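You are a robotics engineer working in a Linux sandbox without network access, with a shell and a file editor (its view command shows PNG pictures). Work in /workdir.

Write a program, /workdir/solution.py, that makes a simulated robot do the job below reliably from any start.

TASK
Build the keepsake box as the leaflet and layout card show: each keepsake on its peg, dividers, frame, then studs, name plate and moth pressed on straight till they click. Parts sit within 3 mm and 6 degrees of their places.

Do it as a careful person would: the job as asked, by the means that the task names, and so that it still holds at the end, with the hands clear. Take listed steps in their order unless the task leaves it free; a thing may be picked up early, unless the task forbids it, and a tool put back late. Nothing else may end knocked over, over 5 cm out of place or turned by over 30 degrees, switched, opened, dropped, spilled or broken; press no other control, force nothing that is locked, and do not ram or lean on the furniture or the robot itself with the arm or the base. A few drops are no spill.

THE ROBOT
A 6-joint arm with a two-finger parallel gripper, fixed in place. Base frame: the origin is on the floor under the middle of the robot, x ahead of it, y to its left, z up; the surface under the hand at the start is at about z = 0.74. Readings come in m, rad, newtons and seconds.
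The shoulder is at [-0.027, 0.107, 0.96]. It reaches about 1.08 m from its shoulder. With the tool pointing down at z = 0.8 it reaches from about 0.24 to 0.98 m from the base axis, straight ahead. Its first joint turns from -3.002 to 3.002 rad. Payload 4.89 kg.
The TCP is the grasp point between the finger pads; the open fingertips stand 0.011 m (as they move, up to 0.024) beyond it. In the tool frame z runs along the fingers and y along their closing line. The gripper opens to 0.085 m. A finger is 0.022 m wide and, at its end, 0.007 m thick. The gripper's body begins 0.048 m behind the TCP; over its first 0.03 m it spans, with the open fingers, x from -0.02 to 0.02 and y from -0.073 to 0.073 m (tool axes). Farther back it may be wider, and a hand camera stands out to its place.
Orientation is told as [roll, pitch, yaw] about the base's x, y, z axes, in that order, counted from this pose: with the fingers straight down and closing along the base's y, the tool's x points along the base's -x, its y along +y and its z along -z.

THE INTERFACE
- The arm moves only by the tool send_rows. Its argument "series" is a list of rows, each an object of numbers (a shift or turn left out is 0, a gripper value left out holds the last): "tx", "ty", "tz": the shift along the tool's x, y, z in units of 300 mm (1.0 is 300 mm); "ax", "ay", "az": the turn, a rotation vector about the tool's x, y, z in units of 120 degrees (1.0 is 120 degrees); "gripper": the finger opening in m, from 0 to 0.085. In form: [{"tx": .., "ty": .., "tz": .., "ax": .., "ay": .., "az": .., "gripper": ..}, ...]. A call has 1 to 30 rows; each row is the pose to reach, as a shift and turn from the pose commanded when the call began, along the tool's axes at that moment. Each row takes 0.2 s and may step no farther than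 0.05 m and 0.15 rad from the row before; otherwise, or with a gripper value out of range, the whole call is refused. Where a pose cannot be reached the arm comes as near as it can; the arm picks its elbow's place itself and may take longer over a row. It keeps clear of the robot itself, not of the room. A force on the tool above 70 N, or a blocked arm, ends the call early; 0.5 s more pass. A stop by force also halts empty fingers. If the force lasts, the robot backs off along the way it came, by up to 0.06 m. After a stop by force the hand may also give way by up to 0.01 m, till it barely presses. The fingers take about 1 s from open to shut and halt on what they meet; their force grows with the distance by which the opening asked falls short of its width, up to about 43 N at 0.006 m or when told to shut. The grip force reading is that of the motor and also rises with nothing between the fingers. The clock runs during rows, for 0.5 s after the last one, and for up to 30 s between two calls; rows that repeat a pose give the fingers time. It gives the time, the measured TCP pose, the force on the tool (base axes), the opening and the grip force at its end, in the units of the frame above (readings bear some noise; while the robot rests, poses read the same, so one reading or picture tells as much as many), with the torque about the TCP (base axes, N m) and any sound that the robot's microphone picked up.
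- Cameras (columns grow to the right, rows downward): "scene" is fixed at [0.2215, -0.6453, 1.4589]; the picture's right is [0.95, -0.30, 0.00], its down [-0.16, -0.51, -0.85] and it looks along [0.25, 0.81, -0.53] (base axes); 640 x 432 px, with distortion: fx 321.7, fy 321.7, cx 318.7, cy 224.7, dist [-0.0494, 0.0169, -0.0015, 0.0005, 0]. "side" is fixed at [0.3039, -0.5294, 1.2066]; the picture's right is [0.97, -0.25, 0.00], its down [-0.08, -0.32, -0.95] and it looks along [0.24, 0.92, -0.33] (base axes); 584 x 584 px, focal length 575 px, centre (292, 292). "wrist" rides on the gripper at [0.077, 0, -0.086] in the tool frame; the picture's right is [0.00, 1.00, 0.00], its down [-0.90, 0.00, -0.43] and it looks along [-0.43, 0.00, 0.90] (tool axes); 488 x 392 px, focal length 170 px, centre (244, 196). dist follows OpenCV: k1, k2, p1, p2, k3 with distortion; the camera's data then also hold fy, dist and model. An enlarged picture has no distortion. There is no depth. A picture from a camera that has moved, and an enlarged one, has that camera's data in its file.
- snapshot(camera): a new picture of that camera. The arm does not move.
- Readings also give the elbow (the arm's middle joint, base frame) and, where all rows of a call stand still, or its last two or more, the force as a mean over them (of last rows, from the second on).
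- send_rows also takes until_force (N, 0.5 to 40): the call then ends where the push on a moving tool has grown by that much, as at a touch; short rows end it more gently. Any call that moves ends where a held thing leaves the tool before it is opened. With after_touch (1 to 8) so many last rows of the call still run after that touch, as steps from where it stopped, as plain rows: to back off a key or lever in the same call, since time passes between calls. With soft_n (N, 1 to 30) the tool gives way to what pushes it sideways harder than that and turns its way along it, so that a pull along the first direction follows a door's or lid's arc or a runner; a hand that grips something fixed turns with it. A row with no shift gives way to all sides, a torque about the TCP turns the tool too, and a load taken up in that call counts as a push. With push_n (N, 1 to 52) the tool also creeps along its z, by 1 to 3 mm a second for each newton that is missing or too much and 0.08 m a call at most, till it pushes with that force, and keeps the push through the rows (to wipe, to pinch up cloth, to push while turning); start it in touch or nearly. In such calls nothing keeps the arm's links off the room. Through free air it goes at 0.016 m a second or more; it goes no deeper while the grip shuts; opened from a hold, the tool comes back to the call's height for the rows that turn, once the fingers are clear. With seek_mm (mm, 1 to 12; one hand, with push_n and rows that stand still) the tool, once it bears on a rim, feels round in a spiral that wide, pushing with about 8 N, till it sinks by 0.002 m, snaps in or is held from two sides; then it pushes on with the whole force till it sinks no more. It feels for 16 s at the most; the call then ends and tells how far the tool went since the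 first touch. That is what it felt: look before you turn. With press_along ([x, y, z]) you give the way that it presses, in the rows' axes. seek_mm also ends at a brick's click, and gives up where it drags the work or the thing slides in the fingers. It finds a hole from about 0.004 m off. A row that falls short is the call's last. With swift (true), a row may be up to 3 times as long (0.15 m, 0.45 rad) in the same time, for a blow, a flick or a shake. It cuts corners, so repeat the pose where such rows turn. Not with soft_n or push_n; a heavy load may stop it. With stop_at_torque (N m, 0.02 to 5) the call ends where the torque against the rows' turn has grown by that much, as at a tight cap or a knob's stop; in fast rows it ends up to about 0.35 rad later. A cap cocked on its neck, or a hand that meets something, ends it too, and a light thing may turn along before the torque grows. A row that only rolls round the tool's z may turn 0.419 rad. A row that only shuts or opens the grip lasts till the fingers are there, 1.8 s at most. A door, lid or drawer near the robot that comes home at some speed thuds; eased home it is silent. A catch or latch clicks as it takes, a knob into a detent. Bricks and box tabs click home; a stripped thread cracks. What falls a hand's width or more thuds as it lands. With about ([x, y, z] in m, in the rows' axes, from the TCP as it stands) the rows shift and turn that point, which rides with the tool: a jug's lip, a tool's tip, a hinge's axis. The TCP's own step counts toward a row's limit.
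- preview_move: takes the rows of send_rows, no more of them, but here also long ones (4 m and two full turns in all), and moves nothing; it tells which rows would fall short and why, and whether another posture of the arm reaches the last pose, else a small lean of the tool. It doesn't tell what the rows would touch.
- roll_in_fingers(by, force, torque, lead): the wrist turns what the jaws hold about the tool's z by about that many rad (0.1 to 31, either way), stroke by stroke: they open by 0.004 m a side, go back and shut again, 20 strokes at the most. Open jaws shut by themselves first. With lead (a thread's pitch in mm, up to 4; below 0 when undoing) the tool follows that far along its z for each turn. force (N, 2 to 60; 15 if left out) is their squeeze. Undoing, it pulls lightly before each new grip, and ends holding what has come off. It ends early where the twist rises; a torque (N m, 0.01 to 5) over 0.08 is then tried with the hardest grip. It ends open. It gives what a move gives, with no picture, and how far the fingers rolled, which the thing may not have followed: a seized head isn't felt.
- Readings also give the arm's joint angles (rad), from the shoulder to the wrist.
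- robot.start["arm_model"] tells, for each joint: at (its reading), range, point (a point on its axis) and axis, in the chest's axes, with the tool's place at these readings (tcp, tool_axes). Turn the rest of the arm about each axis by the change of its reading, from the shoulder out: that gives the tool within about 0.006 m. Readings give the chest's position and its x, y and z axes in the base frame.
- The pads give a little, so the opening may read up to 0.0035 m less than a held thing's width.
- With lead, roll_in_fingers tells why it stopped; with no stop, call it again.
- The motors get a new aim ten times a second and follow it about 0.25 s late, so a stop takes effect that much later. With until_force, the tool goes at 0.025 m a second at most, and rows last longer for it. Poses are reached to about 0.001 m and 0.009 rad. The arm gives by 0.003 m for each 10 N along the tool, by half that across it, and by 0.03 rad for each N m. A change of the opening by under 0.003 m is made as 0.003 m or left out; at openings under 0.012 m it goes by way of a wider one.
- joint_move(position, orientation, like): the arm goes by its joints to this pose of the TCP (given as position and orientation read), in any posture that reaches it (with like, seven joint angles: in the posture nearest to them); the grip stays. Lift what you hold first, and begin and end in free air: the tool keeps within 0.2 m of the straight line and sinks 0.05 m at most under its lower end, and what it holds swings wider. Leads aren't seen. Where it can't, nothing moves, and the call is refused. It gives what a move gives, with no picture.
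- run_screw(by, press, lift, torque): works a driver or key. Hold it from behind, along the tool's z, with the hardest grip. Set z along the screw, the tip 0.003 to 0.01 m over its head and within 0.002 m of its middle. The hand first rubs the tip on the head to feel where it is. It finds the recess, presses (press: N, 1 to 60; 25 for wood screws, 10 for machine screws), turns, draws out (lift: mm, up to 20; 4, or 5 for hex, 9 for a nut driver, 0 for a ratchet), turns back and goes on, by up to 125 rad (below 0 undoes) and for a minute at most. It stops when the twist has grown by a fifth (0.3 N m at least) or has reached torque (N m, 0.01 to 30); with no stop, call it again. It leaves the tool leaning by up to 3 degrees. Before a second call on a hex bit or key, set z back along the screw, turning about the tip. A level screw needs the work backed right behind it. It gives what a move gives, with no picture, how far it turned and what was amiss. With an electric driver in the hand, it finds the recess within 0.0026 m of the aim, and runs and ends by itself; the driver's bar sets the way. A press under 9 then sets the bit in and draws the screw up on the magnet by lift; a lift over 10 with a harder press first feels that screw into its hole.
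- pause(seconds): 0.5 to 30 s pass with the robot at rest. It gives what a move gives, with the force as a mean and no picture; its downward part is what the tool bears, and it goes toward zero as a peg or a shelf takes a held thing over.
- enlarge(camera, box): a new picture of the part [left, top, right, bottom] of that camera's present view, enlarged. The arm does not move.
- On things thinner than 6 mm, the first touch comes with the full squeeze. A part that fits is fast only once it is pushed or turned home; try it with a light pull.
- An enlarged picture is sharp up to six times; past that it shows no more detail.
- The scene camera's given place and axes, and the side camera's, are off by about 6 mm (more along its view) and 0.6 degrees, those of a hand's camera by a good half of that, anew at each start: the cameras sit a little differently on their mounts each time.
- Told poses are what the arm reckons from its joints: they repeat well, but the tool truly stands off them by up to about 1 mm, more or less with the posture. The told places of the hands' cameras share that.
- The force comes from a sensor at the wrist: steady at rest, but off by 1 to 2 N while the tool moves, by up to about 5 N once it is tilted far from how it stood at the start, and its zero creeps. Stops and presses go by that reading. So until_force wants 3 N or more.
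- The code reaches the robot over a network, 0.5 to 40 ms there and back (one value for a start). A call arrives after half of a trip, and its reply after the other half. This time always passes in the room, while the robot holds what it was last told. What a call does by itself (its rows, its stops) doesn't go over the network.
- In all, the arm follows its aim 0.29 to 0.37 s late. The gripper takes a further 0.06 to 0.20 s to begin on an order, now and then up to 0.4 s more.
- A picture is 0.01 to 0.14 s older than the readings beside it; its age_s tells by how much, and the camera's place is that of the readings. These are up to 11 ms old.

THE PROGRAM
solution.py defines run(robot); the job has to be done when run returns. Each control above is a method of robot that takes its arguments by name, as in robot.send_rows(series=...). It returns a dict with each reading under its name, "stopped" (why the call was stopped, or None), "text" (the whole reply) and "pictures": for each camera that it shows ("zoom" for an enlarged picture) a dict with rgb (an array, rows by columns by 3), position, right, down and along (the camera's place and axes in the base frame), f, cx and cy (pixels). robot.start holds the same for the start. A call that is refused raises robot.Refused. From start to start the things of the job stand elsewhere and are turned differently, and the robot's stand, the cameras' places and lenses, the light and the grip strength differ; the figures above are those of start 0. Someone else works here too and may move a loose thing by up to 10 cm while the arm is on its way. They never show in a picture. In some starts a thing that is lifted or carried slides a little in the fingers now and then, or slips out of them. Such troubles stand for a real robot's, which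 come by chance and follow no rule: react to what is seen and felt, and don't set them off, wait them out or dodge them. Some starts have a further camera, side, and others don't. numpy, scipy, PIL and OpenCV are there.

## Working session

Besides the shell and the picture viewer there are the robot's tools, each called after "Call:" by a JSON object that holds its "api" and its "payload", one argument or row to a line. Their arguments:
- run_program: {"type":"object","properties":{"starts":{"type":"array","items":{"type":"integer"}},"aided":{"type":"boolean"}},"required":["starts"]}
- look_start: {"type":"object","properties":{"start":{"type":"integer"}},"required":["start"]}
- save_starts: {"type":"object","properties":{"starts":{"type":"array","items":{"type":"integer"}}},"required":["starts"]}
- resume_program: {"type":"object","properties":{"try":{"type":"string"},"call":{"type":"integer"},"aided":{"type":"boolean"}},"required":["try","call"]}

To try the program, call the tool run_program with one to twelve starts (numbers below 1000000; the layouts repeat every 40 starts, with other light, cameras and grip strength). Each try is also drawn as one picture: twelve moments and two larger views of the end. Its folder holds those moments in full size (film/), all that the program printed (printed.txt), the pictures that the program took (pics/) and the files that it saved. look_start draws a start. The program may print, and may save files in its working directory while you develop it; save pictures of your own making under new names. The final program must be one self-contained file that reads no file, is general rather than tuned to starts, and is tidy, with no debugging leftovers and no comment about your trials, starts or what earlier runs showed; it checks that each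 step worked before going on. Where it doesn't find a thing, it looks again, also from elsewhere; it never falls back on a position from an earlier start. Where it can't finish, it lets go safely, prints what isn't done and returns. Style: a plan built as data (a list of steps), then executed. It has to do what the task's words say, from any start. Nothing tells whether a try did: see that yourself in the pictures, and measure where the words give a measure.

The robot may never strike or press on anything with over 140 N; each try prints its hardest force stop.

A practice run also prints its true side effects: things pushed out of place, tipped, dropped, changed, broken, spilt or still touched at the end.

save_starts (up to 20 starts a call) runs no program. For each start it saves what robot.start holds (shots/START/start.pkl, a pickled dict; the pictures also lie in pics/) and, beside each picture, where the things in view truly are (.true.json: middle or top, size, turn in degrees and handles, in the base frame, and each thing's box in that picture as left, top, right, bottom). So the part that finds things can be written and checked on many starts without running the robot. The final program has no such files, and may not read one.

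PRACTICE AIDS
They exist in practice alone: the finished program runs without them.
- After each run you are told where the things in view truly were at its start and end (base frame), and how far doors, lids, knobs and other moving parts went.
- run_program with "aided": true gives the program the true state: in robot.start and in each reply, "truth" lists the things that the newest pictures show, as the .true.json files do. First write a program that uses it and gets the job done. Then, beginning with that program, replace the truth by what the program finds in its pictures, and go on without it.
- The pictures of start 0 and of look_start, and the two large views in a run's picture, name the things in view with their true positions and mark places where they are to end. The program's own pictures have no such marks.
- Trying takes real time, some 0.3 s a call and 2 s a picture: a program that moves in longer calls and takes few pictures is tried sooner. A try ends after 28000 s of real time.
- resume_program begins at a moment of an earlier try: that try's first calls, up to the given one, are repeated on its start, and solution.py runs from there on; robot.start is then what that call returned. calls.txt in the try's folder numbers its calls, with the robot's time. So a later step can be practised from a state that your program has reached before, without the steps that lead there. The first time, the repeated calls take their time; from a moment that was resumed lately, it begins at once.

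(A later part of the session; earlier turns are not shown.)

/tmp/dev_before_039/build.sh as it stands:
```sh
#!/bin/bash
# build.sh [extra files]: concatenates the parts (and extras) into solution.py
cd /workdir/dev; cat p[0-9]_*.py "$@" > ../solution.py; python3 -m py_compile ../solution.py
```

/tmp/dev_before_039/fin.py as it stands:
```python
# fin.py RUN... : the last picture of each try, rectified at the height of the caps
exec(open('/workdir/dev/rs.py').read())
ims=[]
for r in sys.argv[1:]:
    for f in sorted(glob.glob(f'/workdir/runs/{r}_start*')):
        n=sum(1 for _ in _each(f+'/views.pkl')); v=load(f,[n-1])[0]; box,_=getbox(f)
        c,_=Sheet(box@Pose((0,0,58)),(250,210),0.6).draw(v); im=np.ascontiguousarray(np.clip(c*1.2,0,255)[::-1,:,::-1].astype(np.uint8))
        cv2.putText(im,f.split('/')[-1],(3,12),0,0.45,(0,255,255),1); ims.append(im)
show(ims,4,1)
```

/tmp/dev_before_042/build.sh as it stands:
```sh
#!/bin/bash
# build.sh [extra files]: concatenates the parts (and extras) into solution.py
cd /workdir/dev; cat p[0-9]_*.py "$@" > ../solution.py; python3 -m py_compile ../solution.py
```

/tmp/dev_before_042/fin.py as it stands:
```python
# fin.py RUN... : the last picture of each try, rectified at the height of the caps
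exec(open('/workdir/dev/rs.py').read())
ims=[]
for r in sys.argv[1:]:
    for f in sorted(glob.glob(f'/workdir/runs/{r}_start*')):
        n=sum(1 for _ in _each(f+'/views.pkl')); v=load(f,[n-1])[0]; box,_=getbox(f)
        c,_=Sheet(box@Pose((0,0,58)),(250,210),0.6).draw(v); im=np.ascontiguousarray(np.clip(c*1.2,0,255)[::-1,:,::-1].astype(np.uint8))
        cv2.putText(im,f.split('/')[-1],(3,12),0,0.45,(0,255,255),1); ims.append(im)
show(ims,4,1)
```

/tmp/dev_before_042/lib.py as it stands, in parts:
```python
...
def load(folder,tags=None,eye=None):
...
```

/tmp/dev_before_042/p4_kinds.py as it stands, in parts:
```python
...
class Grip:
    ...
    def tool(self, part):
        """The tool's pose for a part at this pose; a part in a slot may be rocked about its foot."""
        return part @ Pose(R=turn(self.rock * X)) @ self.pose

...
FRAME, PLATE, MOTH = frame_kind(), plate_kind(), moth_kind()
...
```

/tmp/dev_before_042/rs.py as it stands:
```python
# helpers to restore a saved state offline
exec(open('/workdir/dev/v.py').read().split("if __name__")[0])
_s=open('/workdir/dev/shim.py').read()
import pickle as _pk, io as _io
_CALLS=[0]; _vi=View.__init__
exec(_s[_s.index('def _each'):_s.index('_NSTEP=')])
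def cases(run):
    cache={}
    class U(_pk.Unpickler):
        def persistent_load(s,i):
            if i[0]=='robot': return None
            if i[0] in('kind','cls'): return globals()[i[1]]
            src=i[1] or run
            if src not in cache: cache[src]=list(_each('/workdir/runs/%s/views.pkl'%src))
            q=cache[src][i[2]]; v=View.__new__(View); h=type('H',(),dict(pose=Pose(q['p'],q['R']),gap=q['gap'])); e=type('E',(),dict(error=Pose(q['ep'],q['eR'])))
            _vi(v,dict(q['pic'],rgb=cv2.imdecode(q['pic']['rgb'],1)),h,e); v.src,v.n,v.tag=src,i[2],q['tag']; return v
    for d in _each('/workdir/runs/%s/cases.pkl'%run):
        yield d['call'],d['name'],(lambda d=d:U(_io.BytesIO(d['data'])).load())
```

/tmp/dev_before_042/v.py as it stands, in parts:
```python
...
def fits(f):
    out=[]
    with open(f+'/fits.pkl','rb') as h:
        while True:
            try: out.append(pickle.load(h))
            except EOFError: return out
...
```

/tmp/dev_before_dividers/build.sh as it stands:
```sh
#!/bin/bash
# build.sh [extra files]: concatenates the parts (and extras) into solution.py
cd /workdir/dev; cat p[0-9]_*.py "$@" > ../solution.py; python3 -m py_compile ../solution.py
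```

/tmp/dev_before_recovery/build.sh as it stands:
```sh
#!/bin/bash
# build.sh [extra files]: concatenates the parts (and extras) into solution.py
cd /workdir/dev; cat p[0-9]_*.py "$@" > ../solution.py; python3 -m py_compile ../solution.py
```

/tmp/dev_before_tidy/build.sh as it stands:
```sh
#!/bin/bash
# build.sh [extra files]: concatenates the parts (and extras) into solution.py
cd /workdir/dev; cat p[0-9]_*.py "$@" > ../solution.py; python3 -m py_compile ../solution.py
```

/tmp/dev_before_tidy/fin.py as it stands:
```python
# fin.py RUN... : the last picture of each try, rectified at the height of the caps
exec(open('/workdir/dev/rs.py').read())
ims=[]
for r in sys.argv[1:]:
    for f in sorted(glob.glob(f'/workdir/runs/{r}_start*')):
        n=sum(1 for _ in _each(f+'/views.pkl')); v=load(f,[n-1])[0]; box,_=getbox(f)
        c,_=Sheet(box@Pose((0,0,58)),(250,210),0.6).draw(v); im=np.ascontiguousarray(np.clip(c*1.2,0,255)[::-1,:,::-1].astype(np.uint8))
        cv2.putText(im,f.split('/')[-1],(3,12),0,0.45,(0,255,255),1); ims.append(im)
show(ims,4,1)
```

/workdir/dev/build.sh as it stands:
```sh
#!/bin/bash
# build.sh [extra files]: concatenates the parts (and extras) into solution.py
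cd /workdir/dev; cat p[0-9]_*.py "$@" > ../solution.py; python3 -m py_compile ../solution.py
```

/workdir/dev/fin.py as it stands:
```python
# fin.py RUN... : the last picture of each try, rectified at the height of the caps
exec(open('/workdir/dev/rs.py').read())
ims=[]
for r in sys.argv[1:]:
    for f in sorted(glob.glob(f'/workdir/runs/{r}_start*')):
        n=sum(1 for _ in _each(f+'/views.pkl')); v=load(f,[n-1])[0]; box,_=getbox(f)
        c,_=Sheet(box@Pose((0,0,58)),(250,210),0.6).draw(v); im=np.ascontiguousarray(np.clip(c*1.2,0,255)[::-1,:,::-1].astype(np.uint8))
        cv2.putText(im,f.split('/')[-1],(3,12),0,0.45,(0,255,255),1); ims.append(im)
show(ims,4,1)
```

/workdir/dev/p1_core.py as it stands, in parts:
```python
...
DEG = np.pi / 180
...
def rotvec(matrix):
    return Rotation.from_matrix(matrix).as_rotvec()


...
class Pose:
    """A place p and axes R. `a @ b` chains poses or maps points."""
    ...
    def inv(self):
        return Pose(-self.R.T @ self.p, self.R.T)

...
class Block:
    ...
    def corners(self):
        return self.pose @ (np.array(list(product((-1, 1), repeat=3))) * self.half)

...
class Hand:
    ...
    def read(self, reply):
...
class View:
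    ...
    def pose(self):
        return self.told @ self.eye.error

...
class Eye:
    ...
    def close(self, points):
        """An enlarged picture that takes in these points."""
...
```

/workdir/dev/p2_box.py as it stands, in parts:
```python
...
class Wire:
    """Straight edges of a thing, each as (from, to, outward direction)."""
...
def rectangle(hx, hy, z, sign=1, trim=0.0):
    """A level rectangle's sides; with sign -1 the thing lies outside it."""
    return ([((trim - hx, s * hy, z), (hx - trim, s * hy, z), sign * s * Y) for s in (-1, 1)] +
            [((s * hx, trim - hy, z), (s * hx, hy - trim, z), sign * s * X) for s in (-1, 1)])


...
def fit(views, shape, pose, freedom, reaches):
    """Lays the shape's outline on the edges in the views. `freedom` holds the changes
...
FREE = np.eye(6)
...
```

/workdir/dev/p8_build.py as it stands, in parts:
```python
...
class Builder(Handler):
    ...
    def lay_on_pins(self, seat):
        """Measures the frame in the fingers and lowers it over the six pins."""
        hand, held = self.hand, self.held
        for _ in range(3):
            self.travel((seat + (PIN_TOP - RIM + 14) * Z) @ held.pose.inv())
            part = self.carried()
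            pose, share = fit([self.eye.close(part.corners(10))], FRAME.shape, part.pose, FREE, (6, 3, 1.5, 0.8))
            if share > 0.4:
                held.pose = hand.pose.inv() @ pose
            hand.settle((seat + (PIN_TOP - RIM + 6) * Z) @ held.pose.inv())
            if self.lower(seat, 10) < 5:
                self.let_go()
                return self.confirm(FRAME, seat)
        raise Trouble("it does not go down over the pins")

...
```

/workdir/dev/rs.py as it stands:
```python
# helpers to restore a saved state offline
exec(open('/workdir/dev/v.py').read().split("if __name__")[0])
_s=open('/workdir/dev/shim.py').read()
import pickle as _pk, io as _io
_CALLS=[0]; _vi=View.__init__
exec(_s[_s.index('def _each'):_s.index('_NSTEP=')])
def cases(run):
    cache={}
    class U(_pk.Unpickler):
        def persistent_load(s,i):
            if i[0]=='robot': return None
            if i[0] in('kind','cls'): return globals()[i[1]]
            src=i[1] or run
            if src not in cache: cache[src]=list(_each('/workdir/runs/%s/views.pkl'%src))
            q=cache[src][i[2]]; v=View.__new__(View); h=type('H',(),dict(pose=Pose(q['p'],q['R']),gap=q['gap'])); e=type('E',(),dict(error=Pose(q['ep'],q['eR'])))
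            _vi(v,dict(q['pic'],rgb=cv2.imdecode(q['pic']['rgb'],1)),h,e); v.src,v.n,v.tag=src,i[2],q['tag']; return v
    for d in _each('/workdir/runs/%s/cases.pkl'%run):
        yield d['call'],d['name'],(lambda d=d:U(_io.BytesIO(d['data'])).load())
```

View /workdir/pics/m.png

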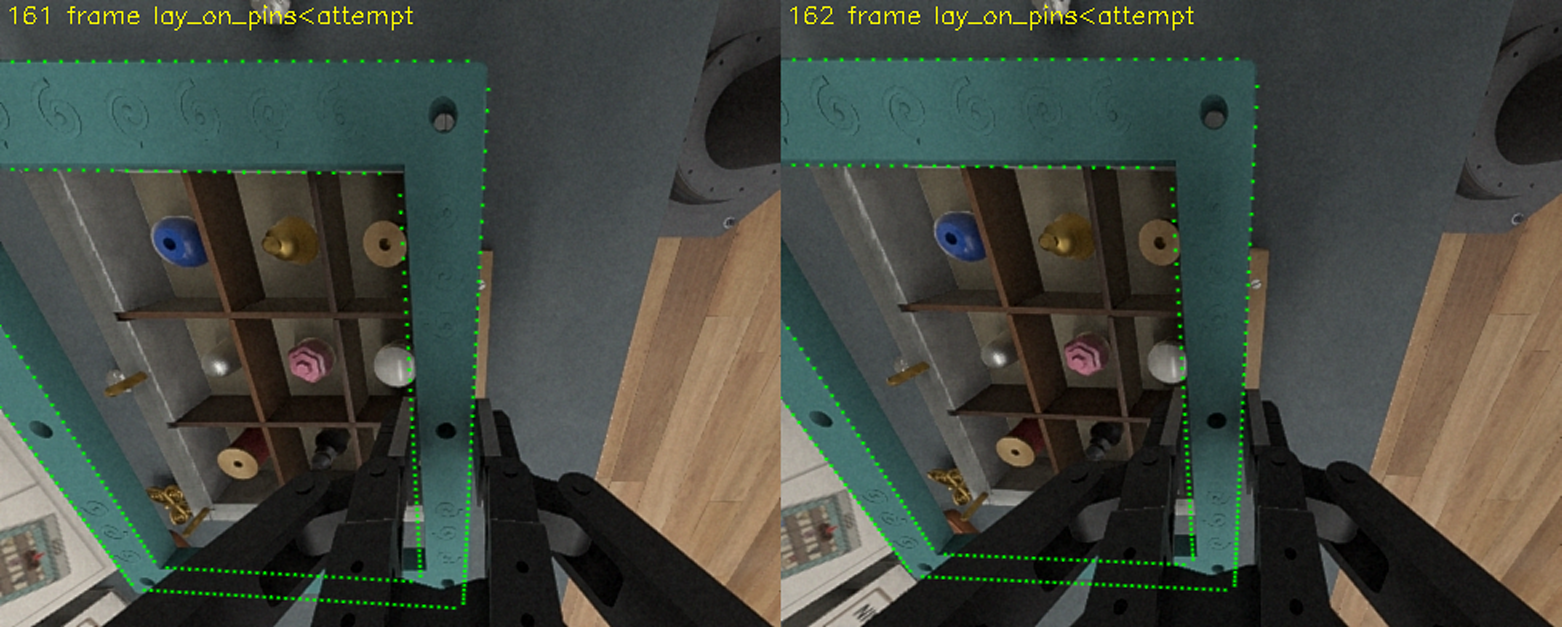

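```bash
cd /workdir && cat > /tmp/fr2.py <<'EOF'
exec(open('/workdir/dev/v.py').read().split("if __name__")[0])
def sil(pose, view):
    eye = pose.inv() @ view.pose.p if hasattr(view,'pose') else None
    top = rectangle(111, 91, 12, trim=3) + rectangle(89, 69, 12, sign=-1, trim=3)
    lines=[]
    for a,b,out in top:
        drop = 12*Z*((eye-np.array(a))@out>0)
        lines.append((a-drop,b-drop,out))
    return Wire(lines,key=(-1,1,0.3))
C=[]
for f in sorted(glob.glob('/workdir/runs/0[34][0-9]_*')):
    try:
        F=[q for q in fits(f) if q['who'].startswith('lay_on_pins')]
        if not F: continue
        F=[F[0]]+([F[3]] if '047_start60' in f else [])
        for q,v in zip(F,load(f,[q['v'] for q in F])): C.append((f[-12:],v,Pose(q['sp'],q['sR'])))
    except Exception as e: pass
import pickle
ims=[]
for n,v,seed in C:
    s=n
    for shape,reach in ((FRAME.shape,(6,3,1.5,0.8)),(sil(seed,v),(6,3,1.5,0.8))):
        p,sh=fit([v],shape,seed,FREE,reach); T=v.tool.R.T
        grip=seed.inv()@v.tool.p*(1,1,0)+6*Z
        s+=' | %.2f at grip %s rot %s'%(sh,np.round(T@(p@grip-seed@grip),1),np.round(T@rotvec(p.R@seed.R.T)/DEG,1))
    print(s)
EOF
grep -n "class View" -A25 dev/p1_core.py | head -50; python3 /tmp/fr2.py
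```

```text
320:class View:
321-    """One picture with the place it was taken from."""
322-
323-    def __init__(self, picture, hand, eye):
324-        self.eye, self.tool, self.gap = eye, hand.pose, hand.gap
325-        axes = np.array([picture["right"], picture["down"], picture["along"]]).T
326-        self.told = Pose(1000 * np.array(picture["position"]), turn(rotvec(axes)))
327-        self.f = picture["f"]
328-        self.centre = np.array([picture["cx"], picture["cy"]]) - 0.5
329-        self.rgb = picture["rgb"]
330-        self.smooth = cv2.GaussianBlur(self.rgb.astype(np.float32), (0, 0), 0.8)
331-        self.open = np.ones(self.rgb.shape[:2], np.uint8)
332-        for part in finger_blocks(hand.gap) + BODY_BLOCKS[:1]:
333-            self.cover(Block(self.tool @ part.pose, part.half + 1.0).corners())
334-
335-    @property
336-    def pose(self):
337-        return self.told @ self.eye.error
338-
339-    def cover(self, corners):
340-        """Marks what lies behind this convex body as hidden."""
341-        hull = cv2.convexHull(np.clip(self.project(corners), -3e4, 3e4).astype(np.int32))
342-        cv2.fillConvexPoly(self.open, hull, 0)
343-
344-    def project(self, points):
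345-        pose = self.pose
041_start160 | 0.64 at grip [ 1.  -0.1  1.6] rot [-0.6 -0.7  0.2] | 0.43 at grip [1.2 0.6 4.7] rot [-1.6  1.  -0.2]
041_start165 | 0.64 at grip [ 1.  -0.7  0.5] rot [ 0.8 -0.9  0. ] | 0.41 at grip [ 4.9 -0.9 -0.1] rot [-1.2 -6.2  0.8]
041_start167 | 0.60 at grip [0.9 0.2 0.7] rot [-0.1 -0.5 -0.3] | 0.48 at grip [0.5 0.1 1.3] rot [-0.5  0.5 -0.2]
041_start168 | 0.64 at grip [1.1 0.2 0.9] rot [-0. -1.  0.] | 0.35 at grip [1.2 1.  4.6] rot [-1.2  0.9 -0.6]
041_start172 | 0.61 at grip [1.  0.1 1.5] rot [ 0.8 -0.3 -0.2] | 0.36 at grip [ 2.7 -0.2  0.2] rot [-0.9 -4.1  0.4]
041_start173 | 0.59 at grip [ 1.3 -0.3  1.3] rot [-0.3 -0.9 -0.1] | 0.36 at grip [1.6 0.3 4.8] rot [-1.6  0.9 -0.6]
041_start177 | 0.54 at grip [ 1.2 -0.3  1.8] rot [-0.8 -0.5  0.2] | 0.47 at grip [ 0.9 -0.3  0.8] rot [-0.5 -0.4  0.1]
/047_start20 | 0.53 at grip [-0.  -0.3 -1.4] rot [-0.9  0.4  0.2] | 0.40 at grip [ 0.8 -0.1  2.8] rot [0.6 1.  0.1]
/047_start25 | 0.55 at grip [1.6 0.4 2.4] rot [ 0.4 -0.7 -0.4] | 0.41 at grip [4.5 0.5 2.4] rot [-1. -5.  0.]
/047_start28 | 0.54 at grip [0.8 0.1 0.6] rot [-0.3 -0.6 -0.1] | 0.36 at grip [1.  0.5 3.4] rot [-1.3  0.8 -0.4]
/047_start29 | 0.62 at grip [ 1.5 -0.3  3.8] rot [-1.5  0.2  0.1] | 0.41 at grip [ 2.1 -0.   4.7] rot [-1.7  0.1 -0.4]
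/047_start60 | 0.60 at grip [-1.9 -1.  -5.8] rot [-2.6  0.5  0.6] | 0.42 at grip [0.1 0.4 0.7] rot [ 0.1  0.8 -0.2]
/047_start60 | 0.65 at grip [-1.6 -0.9 -4.5] rot [-2.4  0.4  0.7] | 0.43 at grip [0.3 0.4 0.9] rot [ 0.  -0.1  0. ]
/047_start88 | 0.55 at grip [-0.2 -0.3  2.5] rot [-0.9 -0.4 -0.1] | 0.42 at grip [-0.2  0.2  3.8] rot [-1.1  0.5 -0.5]
```

```bash
cd /workdir && cat >> /tmp/fr2.py <<'EOF'
print()
for n,v,seed in C:
    s=n
    R=v.tool.R; T=R.T
    slip=np.kron(np.eye(2),T)[[0,2,4]]
    for shape,reach in ((FRAME.shape,(6,3,1.5,0.8)),(sil(seed,v),(6,3,1.5,0.8))):
        p,sh=fit([v],shape,seed,slip,reach)
        grip=seed.inv()@v.tool.p*(1,1,0)+6*Z
        s+=' | %.2f at grip %s rot %s'%(sh,np.round(T@(p@grip-seed@grip),1),np.round(T@rotvec(p.R@seed.R.T)/DEG,1))
    print(s)
EOF
python3 /tmp/fr2.py | tail -14; grep -h "lower ->" -B3 runs/0[34]*/log.txt | grep -A3 "lay_on_pins" | grep "lower" | awk '{print $NF}' | sort -n | tr '\n' ' '
```

```text
041_start160 | 0.55 at grip [0.7 0.  0.4] rot [ 0.  -0.8 -0. ] | 0.42 at grip [-0.1 -0.   0.1] rot [-0.   0.3  0. ]
041_start165 | 0.36 at grip [ 0.9  0.  -1.7] rot [-0.  -1.4 -0. ] | 0.26 at grip [ 6.2 -0.   2.5] rot [ 0.  -6.1 -0. ]
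041_start167 | 0.39 at grip [ 1.2 -0.   0.2] rot [-0.  -0.7  0. ] | 0.33 at grip [0.8 0.  0.2] rot [-0.  -0.2 -0. ]
041_start168 | 0.58 at grip [1.  0.  0.7] rot [-0.  -1.1 -0. ] | 0.38 at grip [0.3 0.  0.7] rot [-0.   0.1  0. ]
041_start172 | 0.66 at grip [ 0.9 -0.   0.2] rot [ 0.  -0.8  0. ] | 0.34 at grip [3.3 0.  2.8] rot [-0.  -3.5 -0. ]
041_start173 | 0.42 at grip [ 1.5 -0.   0.7] rot [-0.  -1.1 -0. ] | 0.52 at grip [0.3 0.  0.2] rot [0.  0.4 0. ]
041_start177 | 0.50 at grip [1.1 0.  0.7] rot [ 0.  -0.9 -0. ] | 0.47 at grip [ 0.5  0.  -0.2] rot [-0.  -0.3  0. ]
/047_start20 | 0.60 at grip [ 0.4 -0.   1. ] rot [-0.   0.8  0. ] | 0.46 at grip [ 0.5 -0.   1. ] rot [0.  0.8 0. ]
/047_start25 | 0.51 at grip [ 1.1 -0.   1.9] rot [-0.  -0.5 -0. ] | 0.25 at grip [ 3.9 -0.   4.8] rot [-0.  -3.4  0. ]
/047_start28 | 0.48 at grip [ 0.7  0.  -0.2] rot [ 0.  -0.5 -0. ] | 0.38 at grip [ 0.3  0.  -0.4] rot [-0.   0.2 -0. ]
/047_start29 | 0.47 at grip [1.3 0.  0.7] rot [-0.  -0.6 -0. ] | 0.48 at grip [0.7 0.  0.3] rot [ 0.  -0.1 -0. ]
/047_start60 | 0.32 at grip [-0.7 -0.   0.5] rot [-0.   1.3  0. ] | 0.42 at grip [ 0.  -0.   0.2] rot [ 0.   0.2 -0. ]
/047_start60 | 0.36 at grip [-0.7 -0.   0.9] rot [ 0.   1.8 -0. ] | 0.37 at grip [0.8 0.  1.8] rot [-0.  -0.4  0. ]
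/047_start88 | 0.37 at grip [-0.   0.   0.8] rot [ 0.  -0.8  0. ] | 0.29 at grip [-0.5 -0.   0.7] rot [-0.  0.  0.]
-2.5 -1.5 -1.4 -1.3 -1.2 -1.2 -1.1 -1.1 -1.1 -1.1 -1.1 -1.0 -1.0 -1.0 -0.9 -0.8 -0.8 -0.8 -0.8 -0.7 -0.7 -0.7 -0.7 -0.6 -0.6 -0.6 -0.6 -0.5 -0.5 -0.4 -0.4 -0.4 -0.4 -0.3 -0.3 -0.3 -0.2 -0.2 -0.1 -0.1 -0.1 -0.1 -0.1 -0.1 -0.0 0.0 0.1 0.4 0.7 1.5 1.8 4.3 4.3 4.4 4.5 4.7 4.7 4.7 4.8 4.9 4.9 4.9 5.0 5.1 5.2 5.4 5.5 5.5 5.5 5.6 5.6 5.6 5.8 5.9 17.7 17.9 23.6 25.3 
```

```bash
cd /workdir && for f in runs/0[34]*/log.txt; do awk -v f=$f '/== STEP 13/{on=1} /== STEP 14/{on=0} on&&/lower ->/{s=s" "$NF} END{if(s)print f":"s}' $f; done | sed 's#runs/##; s#/log.txt##' | tr '\n' ';'
```

```text
031_start10: 1.5;031_start11: 0.7;031_start3: -0.1;031_start6: -0.8;034_start53: -0.8;034_start54: -0.6;034_start55: -1.3;034_start56: -0.1;034_start57: -0.1;034_start59: -0.8;035_start40: -0.2;035_start41: -1.5;035_start42: -0.7;035_start44: -1.1;035_start45: -0.9;035_start48: -0.7;036_start83: -0.7;036_start86: -0.5;036_start87: -0.3;036_start89: -0.4;036_start90: -0.5;036_start91: -1.1;036_start92: -1.4;036_start98: -1.2;037_start120: -0.4;037_start124: -1.2;037_start128: -0.6;037_start133: -0.1;037_start139: -0.8;038_start121: 17.7 17.9;038_start125: -0.3;038_start129: -0.7;038_start134: 0.4 5.5 4.7 5.6 4.4 4.7 4.3 4.5 4.3 4.9 5.5 5.6 5.6 5.2 4.8 5.5 4.9 5.8 5.1 4.9;038_start137: 5.9 -0.1;038_start138: -0.0;039_start122: -0.4;039_start123: -0.6;039_start126: -1.0;039_start127: -1.1;039_start130: -0.1;039_start135: -0.3;041_start160: -0.4;041_start167: -0.6;041_start168: -0.2;041_start172: -1.1;041_start173: 0.1;041_start177: -1.0;047_start20: 1.8;047_start25: -1.1;047_start28: 0.0;047_start29: -2.5;047_start60: 25.3 23.6 5.4 5.0 4.7;047_start88: -1.0;
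```

```bash
cd /workdir && python3 - <<'EOF'
p='dev/p8_build.py'
s=open(p).read()
old='''            pose, share = fit([self.eye.close(part.corners(10))], FRAME.shape, part.pose, FREE, (6, 3, 1.5, 0.8))
            if share > 0.4:
'''
new='''            slips = np.kron(np.eye(2), hand.pose.R.T)[[0, 2, 4]]
            pose, share = fit([self.eye.close(part.corners(10))], FRAME.shape, part.pose, slips, (6, 3, 1.5, 0.8))
            if share > 0.3:
'''
assert old in s
s=s.replace(old,new).replace('"""Measures the frame in the fingers and lowers it over the six pins."""','"""Measures how the frame has slid or turned between the pads, and lowers it over the six pins."""')
open(p,'w').write(s)
EOF
bash dev/build.sh shim.py; awk 'length>120' dev/p[0-9]_*.py; df -h /workdir | tail -1
```

```text
/dev/vda        252G  7.7G   74G  10% /
```

Call:
{"api": "run_program", "payload": {
  "starts": [60,61,63,65,66,69]
}}

```text
start 60: the program ran to its end; ended at 1383 s after 928 calls; force stops 0; side effects: none; picture: runs/048_start60/film.png
truly, at the start (base frame, m): long divider middle [0.558, 0.541, 0.76], turned -45.0 degrees; short divider middle [0.533, 0.516, 0.76], turned -45.0 degrees; long divider middle [0.607, 0.59, 0.76], turned -45.0 degrees; short divider middle [0.583, 0.566, 0.76], turned -45.0 degrees; red thread reel middle [0.465, 0.739, 0.754], turned 166.0 degrees; silver thimble middle [0.537, 0.45, 0.752], turned 154.0 degrees; blue melon bead middle [0.472, 0.454, 0.75], turned -160.0 degrees; chess pawn middle [0.372, 0.442, 0.755], turned -126.0 degrees; clay flower middle [0.433, 0.48, 0.751], turned 146.0 degrees; brass bell middle [0.621, 0.635, 0.754], turned -178.0 degrees; wooden acorn middle [0.497, 0.362, 0.754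], turned -167.0 degrees; china drawer pull middle [0.265, 0.496, 0.752], turned 98.0 degrees; green thread bobbin middle [0.673, 0.606, 0.75], turned 122.0 degrees; face frame middle [0.071, 0.845, 0.746], turned -53.0 degrees; corner stud middle [0.195, 0.978, 0.745], turned 174.0 degrees; corner stud middle [0.178, 0.94, 0.745], turned 76.0 degrees
truly, at the end (base frame, m): long divider middle [0.318, 0.672, 0.761], turned 135.0 degrees; short divider middle [0.277, 0.676, 0.761], turned 45.0 degrees; long divider middle [0.282, 0.636, 0.761], turned -45.0 degrees; short divider middle [0.322, 0.632, 0.761], turned 45.0 degrees; red thread reel middle [0.291, 0.735, 0.76], turned 163.0 degrees; silver thimble middle [0.336, 0.69, 0.757], turned 178.0 degrees; blue melon bead middle [0.381, 0.646, 0.756], turned -126.0 degrees; chess pawn middle [0.254, 0.7, 0.76], turned -115.0 degrees; clay flower middle [0.299, 0.654, 0.757], turned 164.0 degrees; brass bell middle [0.345, 0.609, 0.76], turned 28.0 degrees; wooden acorn middle [0.218, 0.663, 0.759], turned -146.0 degrees; china drawer pull middle [0.264, 0.618, 0.758], turned 98.0 degrees; green thread bobbin middle [0.309, 0.573, 0.756], turned 151.0 degrees; face frame middle [0.301, 0.654, 0.784], turned -45.0 degrees; corner stud middle [0.314, 0.527, 0.796], turned 36.0 degrees; corner stud middle [0.427, 0.64, 0.796], turned 11.0 degrees
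bell: a move was stopped: the part slipped out
stud: a move was stopped: the part slipped out
The keepsake box is built.

start 61: the program ran to its end; ended at 992 s after 678 calls; force stops 0; side effects: none; picture: runs/048_start61/film.png
truly, at the start (base frame, m): long divider middle [0.805, 0.223, 0.76], turned -45.0 degrees; short divider middle [0.781, 0.198, 0.76], turned -45.0 degrees; long divider middle [0.855, 0.273, 0.76], turned -45.0 degrees; short divider middle [0.83, 0.248, 0.76], turned -45.0 degrees; red thread reel middle [0.737, 0.404, 0.754], turned 48.0 degrees; silver thimble middle [0.753, -0.081, 0.752], turned 136.0 degrees; blue melon bead middle [0.369, 0.326, 0.75], turned -174.0 degrees; chess pawn middle [0.76, 0.152, 0.755], turned 152.0 degrees; clay flower middle [0.637, 0.128, 0.751], turned -100.0 degrees; brass bell middle [0.696, 0.224, 0.754], turned -142.0 degrees; wooden acorn middle [0.761, 0.03, 0.754], turned 30.0 degrees; china drawer pull middle [0.446, 0.228, 0.752], turned 114.0 degrees; green thread bobbin middle [0.836, 0.332, 0.75], turned 129.0 degrees; face frame middle [0.296, 0.499, 0.746], turned -46.0 degrees; corner stud middle [0.489, 0.496, 0.745], turned 48.0 degrees; corner stud middle [0.456, 0.605, 0.745], turned -135.0 degrees
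truly, at the end (base frame, m): long divider middle [0.566, 0.355, 0.761], turned -45.0 degrees; short divider middle [0.526, 0.359, 0.761], turned 45.0 degrees; long divider middle [0.53, 0.319, 0.761], turned -45.0 degrees; short divider middle [0.571, 0.315, 0.761], turned 45.0 degrees; red thread reel middle [0.539, 0.418, 0.76], turned 130.0 degrees; silver thimble middle [0.584, 0.373, 0.757], turned -169.0 degrees; blue melon bead middle [0.63, 0.327, 0.756], turned -154.0 degrees; chess pawn middle [0.503, 0.382, 0.76], turned 179.0 degrees; clay flower middle [0.548, 0.337, 0.757], turned -90.0 degrees; brass bell middle [0.593, 0.291, 0.76], turned -169.0 degrees; wooden acorn middle [0.467, 0.346, 0.759], turned 84.0 degrees; china drawer pull middle [0.513, 0.3, 0.758], turned 124.0 degrees; green thread bobbin middle [0.557, 0.255, 0.756], turned 108.0 degrees; face frame middle [0.548, 0.337, 0.784], turned 135.0 degrees; corner stud middle [0.563, 0.209, 0.796], turned 2.0 degrees; corner stud middle [0.421, 0.351, 0.796], turned -36.0 degrees
bead: it is no longer where it was seen
The keepsake box is built.

start 63: the program ran to its end; ended at 937 s after 698 calls; force stops 0; side effects: none; picture: runs/048_start63/film.png
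truly, at the start (base frame, m): long divider middle [0.876, 0.364, 0.76], turned -45.0 degrees; short divider middle [0.851, 0.339, 0.76], turned -45.0 degrees; long divider middle [0.926, 0.414, 0.76], turned -45.0 degrees; short divider middle [0.901, 0.389, 0.76], turned -45.0 degrees; red thread reel middle [0.794, 0.241, 0.754], turned 142.0 degrees; silver thimble middle [0.8, 0.545, 0.752], turned 77.0 degrees; blue melon bead middle [0.549, 0.362, 0.75], turned -23.0 degrees; chess pawn middle [0.868, 0.273, 0.755], turned 40.0 degrees; clay flower middle [0.615, 0.279, 0.751], turned -158.0 degrees; brass bell middle [0.691, 0.192, 0.754], turned 39.0 degrees; wooden acorn middle [0.732, 0.384, 0.754], turned -153.0 degrees; china drawer pull middle [0.896, 0.2, 0.752], turned 16.0 degrees; green thread bobbin middle [0.784, 0.133, 0.75], turned 104.0 degrees; face frame middle [0.417, 0.658, 0.746], turned -43.0 degrees; corner stud middle [0.414, 0.474, 0.745], turned -123.0 degrees; corner stud middle [0.377, 0.84, 0.745], turned 136.0 degrees
truly, at the end (base frame, m): long divider middle [0.636, 0.495, 0.761], turned -45.0 degrees; short divider middle [0.595, 0.5, 0.761], turned 45.0 degrees; long divider middle [0.6, 0.46, 0.761], turned -45.0 degrees; short divider middle [0.64, 0.455, 0.761], turned 45.0 degrees; red thread reel middle [0.609, 0.559, 0.76], turned 172.0 degrees; silver thimble middle [0.654, 0.514, 0.757], turned 84.0 degrees; blue melon bead middle [0.699, 0.468, 0.756], turned -35.0 degrees; chess pawn middle [0.573, 0.523, 0.76], turned 47.0 degrees; clay flower middle [0.618, 0.478, 0.757], turned -134.0 degrees; brass bell middle [0.663, 0.433, 0.76], turned 24.0 degrees; wooden acorn middle [0.536, 0.487, 0.759], turned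 -66.0 degrees; china drawer pull middle [0.582, 0.441, 0.758], turned 44.0 degrees; green thread bobbin middle [0.627, 0.397, 0.756], turned 130.0 degrees; face frame middle [0.618, 0.477, 0.784], turned 135.0 degrees; corner stud middle [0.604, 0.605, 0.796], turned -100.0 degrees; corner stud middle [0.491, 0.492, 0.796], turned -135.0 degrees
The keepsake box is built.

start 65: the program ran to its end; ended at 1048 s after 707 calls; force stops 0; side effects: none; picture: runs/048_start65/film.png
truly, at the start (base frame, m): long divider middle [0.77, 0.4, 0.76], turned -45.0 degrees; short divider middle [0.745, 0.375, 0.76], turned -45.0 degrees; long divider middle [0.82, 0.449, 0.76], turned -45.0 degrees; short divider middle [0.795, 0.424, 0.76], turned -45.0 degrees; red thread reel middle [0.638, 0.587, 0.754], turned 147.0 degrees; silver thimble middle [0.494, 0.33, 0.752], turned 71.0 degrees; blue melon bead middle [0.391, 0.386, 0.75], turned 38.0 degrees; chess pawn middle [0.65, 0.168, 0.755], turned 3.0 degrees; clay flower middle [0.711, 0.291, 0.751], turned -110.0 degrees; brass bell middle [0.558, 0.323, 0.754], turned 57.0 degrees; wooden acorn middle [0.781, 0.176, 0.754], turned 24.0 degrees; china drawer pull middle [0.605, 0.292, 0.752], turned -136.0 degrees; green thread bobbin middle [0.683, 0.328, 0.75], turned 114.0 degrees; face frame middle [0.264, 0.733, 0.746], turned 112.0 degrees; corner stud middle [0.536, 0.765, 0.745], turned -8.0 degrees; corner stud middle [0.323, 0.549, 0.745], turned 59.0 degrees
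truly, at the end (base frame, m): long divider middle [0.531, 0.531, 0.761], turned -45.0 degrees; short divider middle [0.49, 0.536, 0.761], turned 45.0 degrees; long divider middle [0.495, 0.495, 0.761], turned -45.0 degrees; short divider middle [0.535, 0.49, 0.761], turned 45.0 degrees; red thread reel middle [0.503, 0.595, 0.76], turned -155.0 degrees; silver thimble middle [0.548, 0.55, 0.757], turned 93.0 degrees; blue melon bead middle [0.594, 0.504, 0.756], turned 54.0 degrees; chess pawn middle [0.467, 0.559, 0.76], turned 40.0 degrees; clay flower middle [0.512, 0.513, 0.757], turned -59.0 degrees; brass bell middle [0.558, 0.468, 0.76], turned 30.0 degrees; wooden acorn middle [0.431, 0.522, 0.759], turned 70.0 degrees; china drawer pull middle [0.477, 0.478, 0.758], turned -115.0 degrees; green thread bobbin middle [0.522, 0.432, 0.756], turned 121.0 degrees; face frame middle [0.513, 0.513, 0.784], turned -45.0 degrees; corner stud middle [0.64, 0.5, 0.796], turned -28.0 degrees; corner stud middle [0.385, 0.527, 0.796], turned -179.0 degrees
reel: it does not go on
frame: a move was stopped: the part slipped out
The keepsake box is built.

start 66: the program ran to its end; ended at 1234 s after 882 calls; force stops 0; side effects: none; picture: runs/048_start66/film.png
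truly, at the start (base frame, m): long divider middle [0.876, 0.364, 0.76], turned -45.0 degrees; short divider middle [0.851, 0.339, 0.76], turned -45.0 degrees; long divider middle [0.926, 0.414, 0.76], turned -45.0 degrees; short divider middle [0.901, 0.389, 0.76], turned -45.0 degrees; red thread reel middle [0.719, 0.262, 0.754], turned -175.0 degrees; silver thimble middle [0.944, 0.168, 0.752], turned -94.0 degrees; blue melon bead middle [0.793, 0.492, 0.75], turned 31.0 degrees; chess pawn middle [0.922, 0.223, 0.755], turned -24.0 degrees; clay flower middle [0.728, 0.372, 0.751], turned 174.0 degrees; brass bell middle [0.697, 0.204, 0.754], turned 29.0 degrees; wooden acorn middle [0.886, 0.25, 0.754], turned 24.0 degrees; china drawer pull middle [0.674, 0.319, 0.752], turned -172.0 degrees; green thread bobbin middle [0.558, 0.339, 0.75], turned 3.0 degrees; face frame middle [0.404, 0.631, 0.746], turned -145.0 degrees; corner stud middle [0.439, 0.908, 0.745], turned 41.0 degrees; corner stud middle [0.351, 0.78, 0.745], turned -161.0 degrees
truly, at the end (base frame, m): long divider middle [0.637, 0.495, 0.761], turned -45.0 degrees; short divider middle [0.596, 0.5, 0.761], turned 45.0 degrees; long divider middle [0.601, 0.459, 0.761], turned -45.0 degrees; short divider middle [0.641, 0.454, 0.761], turned 45.0 degrees; red thread reel middle [0.61, 0.558, 0.76], turned -142.0 degrees; silver thimble middle [0.655, 0.513, 0.757], turned -65.0 degrees; blue melon bead middle [0.7, 0.467, 0.756], turned 45.0 degrees; chess pawn middle [0.574, 0.522, 0.76], turned -22.0 degrees; clay flower middle [0.619, 0.477, 0.757], turned -120.0 degrees; brass bell middle [0.664, 0.432, 0.76], turned 12.0 degrees; wooden acorn middle [0.538, 0.486, 0.759],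 turned 52.0 degrees; china drawer pull middle [0.583, 0.44, 0.758], turned -124.0 degrees; green thread bobbin middle [0.628, 0.395, 0.756], turned 13.0 degrees; face frame middle [0.619, 0.476, 0.784], turned 135.0 degrees; corner stud middle [0.746, 0.462, 0.796], turned -5.0 degrees; corner stud middle [0.492, 0.491, 0.796], turned -67.0 degrees
pawn: a move was stopped: the part slipped out
stud: it is no longer where it was seen
stud: a move was stopped: the part slipped out
The keepsake box is built.

start 69: the program ran to its end; ended at 1106 s after 784 calls; force stops 0; side effects: none; picture: runs/048_start69/film.png
truly, at the start (base frame, m): long divider middle [0.876, 0.365, 0.76], turned -45.0 degrees; short divider middle [0.851, 0.34, 0.76], turned -45.0 degrees; long divider middle [0.925, 0.414, 0.76], turned -45.0 degrees; short divider middle [0.901, 0.389, 0.76], turned -45.0 degrees; red thread reel middle [0.785, 0.187, 0.754], turned -62.0 degrees; silver thimble middle [0.906, 0.235, 0.752], turned 35.0 degrees; blue melon bead middle [0.724, 0.242, 0.75], turned 119.0 degrees; chess pawn middle [1.013, 0.423, 0.755], turned -121.0 degrees; clay flower middle [0.805, 0.234, 0.751], turned 44.0 degrees; brass bell middle [0.789, 0.281, 0.754], turned 112.0 degrees; wooden acorn middle [0.606, 0.281, 0.754], turned 54.0 degrees; china drawer pull middle [0.855, 0.256, 0.752], turned -27.0 degrees; green thread bobbin middle [0.817, 0.143, 0.75], turned 42.0 degrees; face frame middle [0.397, 0.649, 0.746], turned 37.0 degrees; corner stud middle [0.684, 0.671, 0.745], turned 57.0 degrees; corner stud middle [0.647, 0.706, 0.745], turned 180.0 degrees
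truly, at the end (base frame, m): long divider middle [0.636, 0.495, 0.761], turned -45.0 degrees; short divider middle [0.596, 0.499, 0.761], turned 45.0 degrees; long divider middle [0.601, 0.459, 0.761], turned -45.0 degrees; short divider middle [0.641, 0.454, 0.761], turned 45.0 degrees; red thread reel middle [0.61, 0.558, 0.76], turned -42.0 degrees; silver thimble middle [0.655, 0.514, 0.757], turned 56.0 degrees; blue melon bead middle [0.701, 0.468, 0.756], turned 161.0 degrees; chess pawn middle [0.573, 0.522, 0.76], turned -17.0 degrees; clay flower middle [0.619, 0.477, 0.757], turned 90.0 degrees; brass bell middle [0.664, 0.432, 0.76], turned 83.0 degrees; wooden acorn middle [0.537, 0.486, 0.759], turned 91.0 degrees; china drawer pull middle [0.583, 0.44, 0.758], turned -13.0 degrees; green thread bobbin middle [0.628, 0.396, 0.756], turned 67.0 degrees; face frame middle [0.62, 0.477, 0.784], turned -45.0 degrees; corner stud middle [0.604, 0.604, 0.796], turned 75.0 degrees; corner stud middle [0.492, 0.491, 0.796], turned -12.0 degrees
bell: it is no longer where it was seen
The keepsake box is built.
```

```bash
cd /workdir && for f in runs/048*/log.txt; do awk -v f=$f '/== STEP 13/{on=1} /== STEP 14/{on=0} on&&/lower ->/{s=s" "$NF} END{if(s)print f":"s}' $f; done; grep -h "lay_on_pins" runs/048*/log.txt; python3 dev/fin.py 048; grep -n -B12 -A6 "does not go on" runs/048_start65/log.txt | head -50
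```

```text
runs/048_start60/log.txt: 1.0
runs/048_start61/log.txt: 0.9
runs/048_start63/log.txt: -0.8
runs/048_start65/log.txt: -0.9
runs/048_start66/log.txt: -0.7
runs/048_start69/log.txt: -0.4
[508|743]    fit v180 lay_on_pins<attempt FRAME share 0.37 d(tool) [-0.96  0.   -0.32] dyaw -0.00 up 1.5
[456|681]    fit v162 lay_on_pins<attempt FRAME share 0.59 d(tool) [ 0.85 -0.    0.27] dyaw -0.00 up 1.4
[478|651]    fit v173 lay_on_pins<attempt FRAME share 0.59 d(tool) [0.83 0.   0.87] dyaw 0.00 up 0.5
[496|749]    fit v176 lay_on_pins<attempt FRAME share 0.64 d(tool) [0.55 0.   1.63] dyaw -0.01 up 1.0
[510|698]    fit v187 lay_on_pins<attempt FRAME share 0.49 d(tool) [0.42 0.   1.09] dyaw 0.01 up 0.9
[497|699]    fit v184 lay_on_pins<attempt FRAME share 0.58 d(tool) [ 0.11 -0.    1.05] dyaw 0.00 up 0.7
37-[68|91]    fit v37 measure<close_on REEL share 0.89 d(tool) [0.39 0.03 0.  ] dyaw 0.00 up 0.3
38-[69|92]   held gap 23.7 [ 0.46  0.03 24.97] nominal [ 0.  0. 25.]
39-[71|96]    rows 10 {} z 808.9 gap 23.7 F [-9.8 -8.2 13.1]  
40-[72|96]    fit v38 check_hold<aim_at_tip REEL share 0.41 d(tool) [-0.05  0.    4.47] dyaw 0.00 up 0.6
41-[73|96]    fit v39 aim_at_tip<thread_on PEG share 0.90 d(tool) [-0.92 -0.15 -0.01] dyaw 0.00 
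42-[74|98]    rows 4 {} z 797.0 gap 23.7 F [-1.9  0.2  5.7]  
43-[75|100]    rows 4 {} z 797.0 gap 23.7 F [ 0.2  1.4 10.6]  
44-[76|101]    rows 4 {} z 797.0 gap 23.7 F [-0.5 -2.5 15.4]  
45-[77|102]    rows 6 {'until_force': 5} z 797.0 gap 23.7 F [0.5 0.8 0.6] row 3: the force on the tool cha 
46-[77|102]   lower -> 21.3
47-[77|102]    SEEK
48-[78|112]    rows 5 {'push_n': 8, 'seek_mm': 3} z 790.9 gap 23.7 F [-1.8 -0.1  1.2] row 5: it sank and bears again,  
49:[78|112] !! TROUBLE in thread_on it does not go on
50-[78|112]    free_hand
51-[79|114]    set_aside
52-[81|120]    rows 9 {'until_force': 4} z 781.5 gap 23.7 F [-1.5  0.9  1.6] row 8: the force on the tool cha 
53-[91|133]    lead [-296.78    1.24   10.  ]
54-[100|151]    locate_small v44-47 [-297.    0.   14.] tilt 180 pit 0 yaw 45 score 0.83 cpu 3
55-[100|151]    look_round
```

View /workdir/pics/m.png

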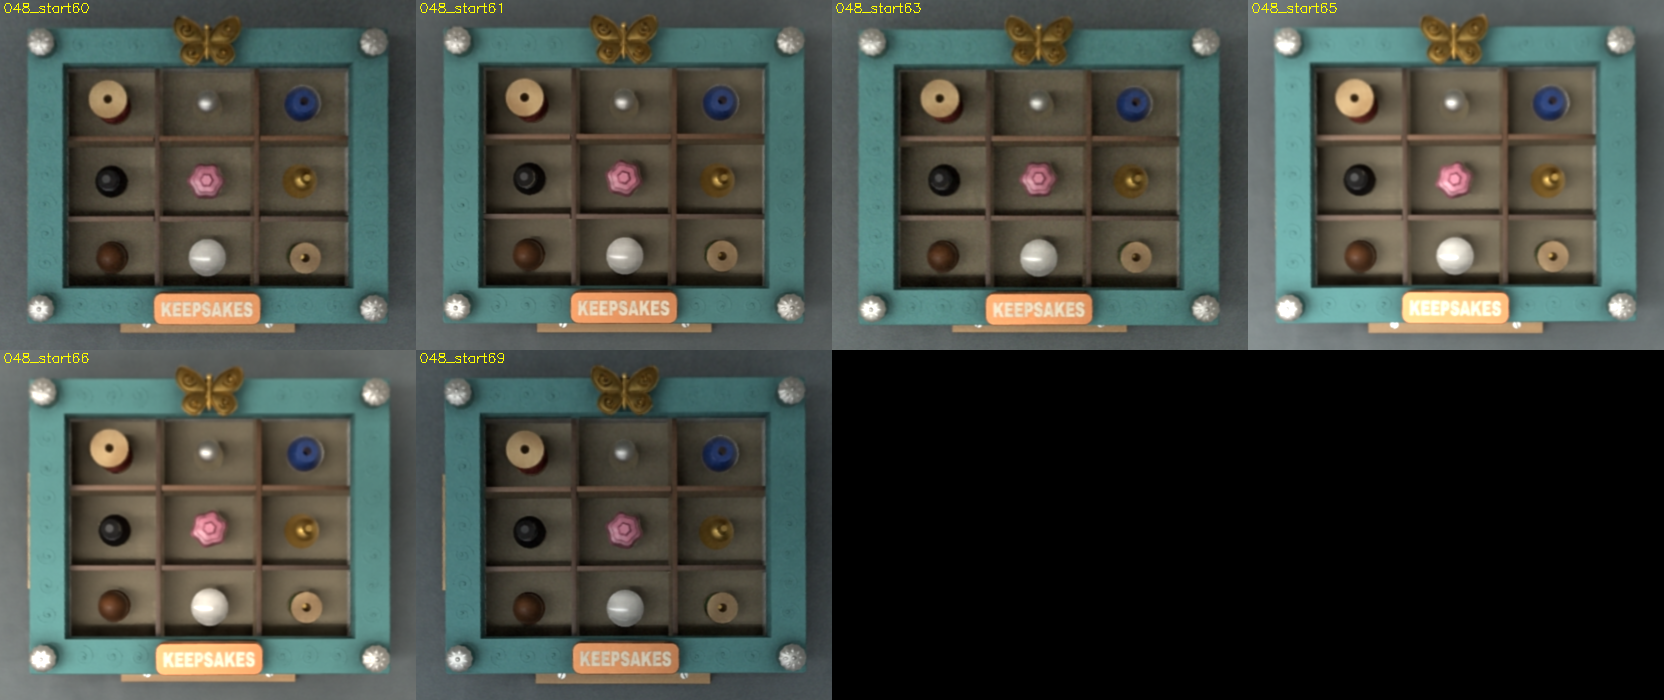

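```bash
cd /workdir; bash dev/build.sh; wc -l solution.py; awk 'length>120' solution.py; grep -n "open(\|pickle\|truth\|import " solution.py; md5sum solution.py; cp solution.py /tmp/solution_049.py
```

```text
2296 solution.py
6:from contextlib import suppress
7:from copy import copy
8:from dataclasses import dataclass, field
9:from functools import cached_property, lru_cache
10:from itertools import permutations, product
12:import cv2
13:import numpy as np
14:from scipy.spatial import ConvexHull
15:from scipy.spatial.transform import Rotation
30fa402e2c70f7a6720856c3c119b22a  solution.py
```

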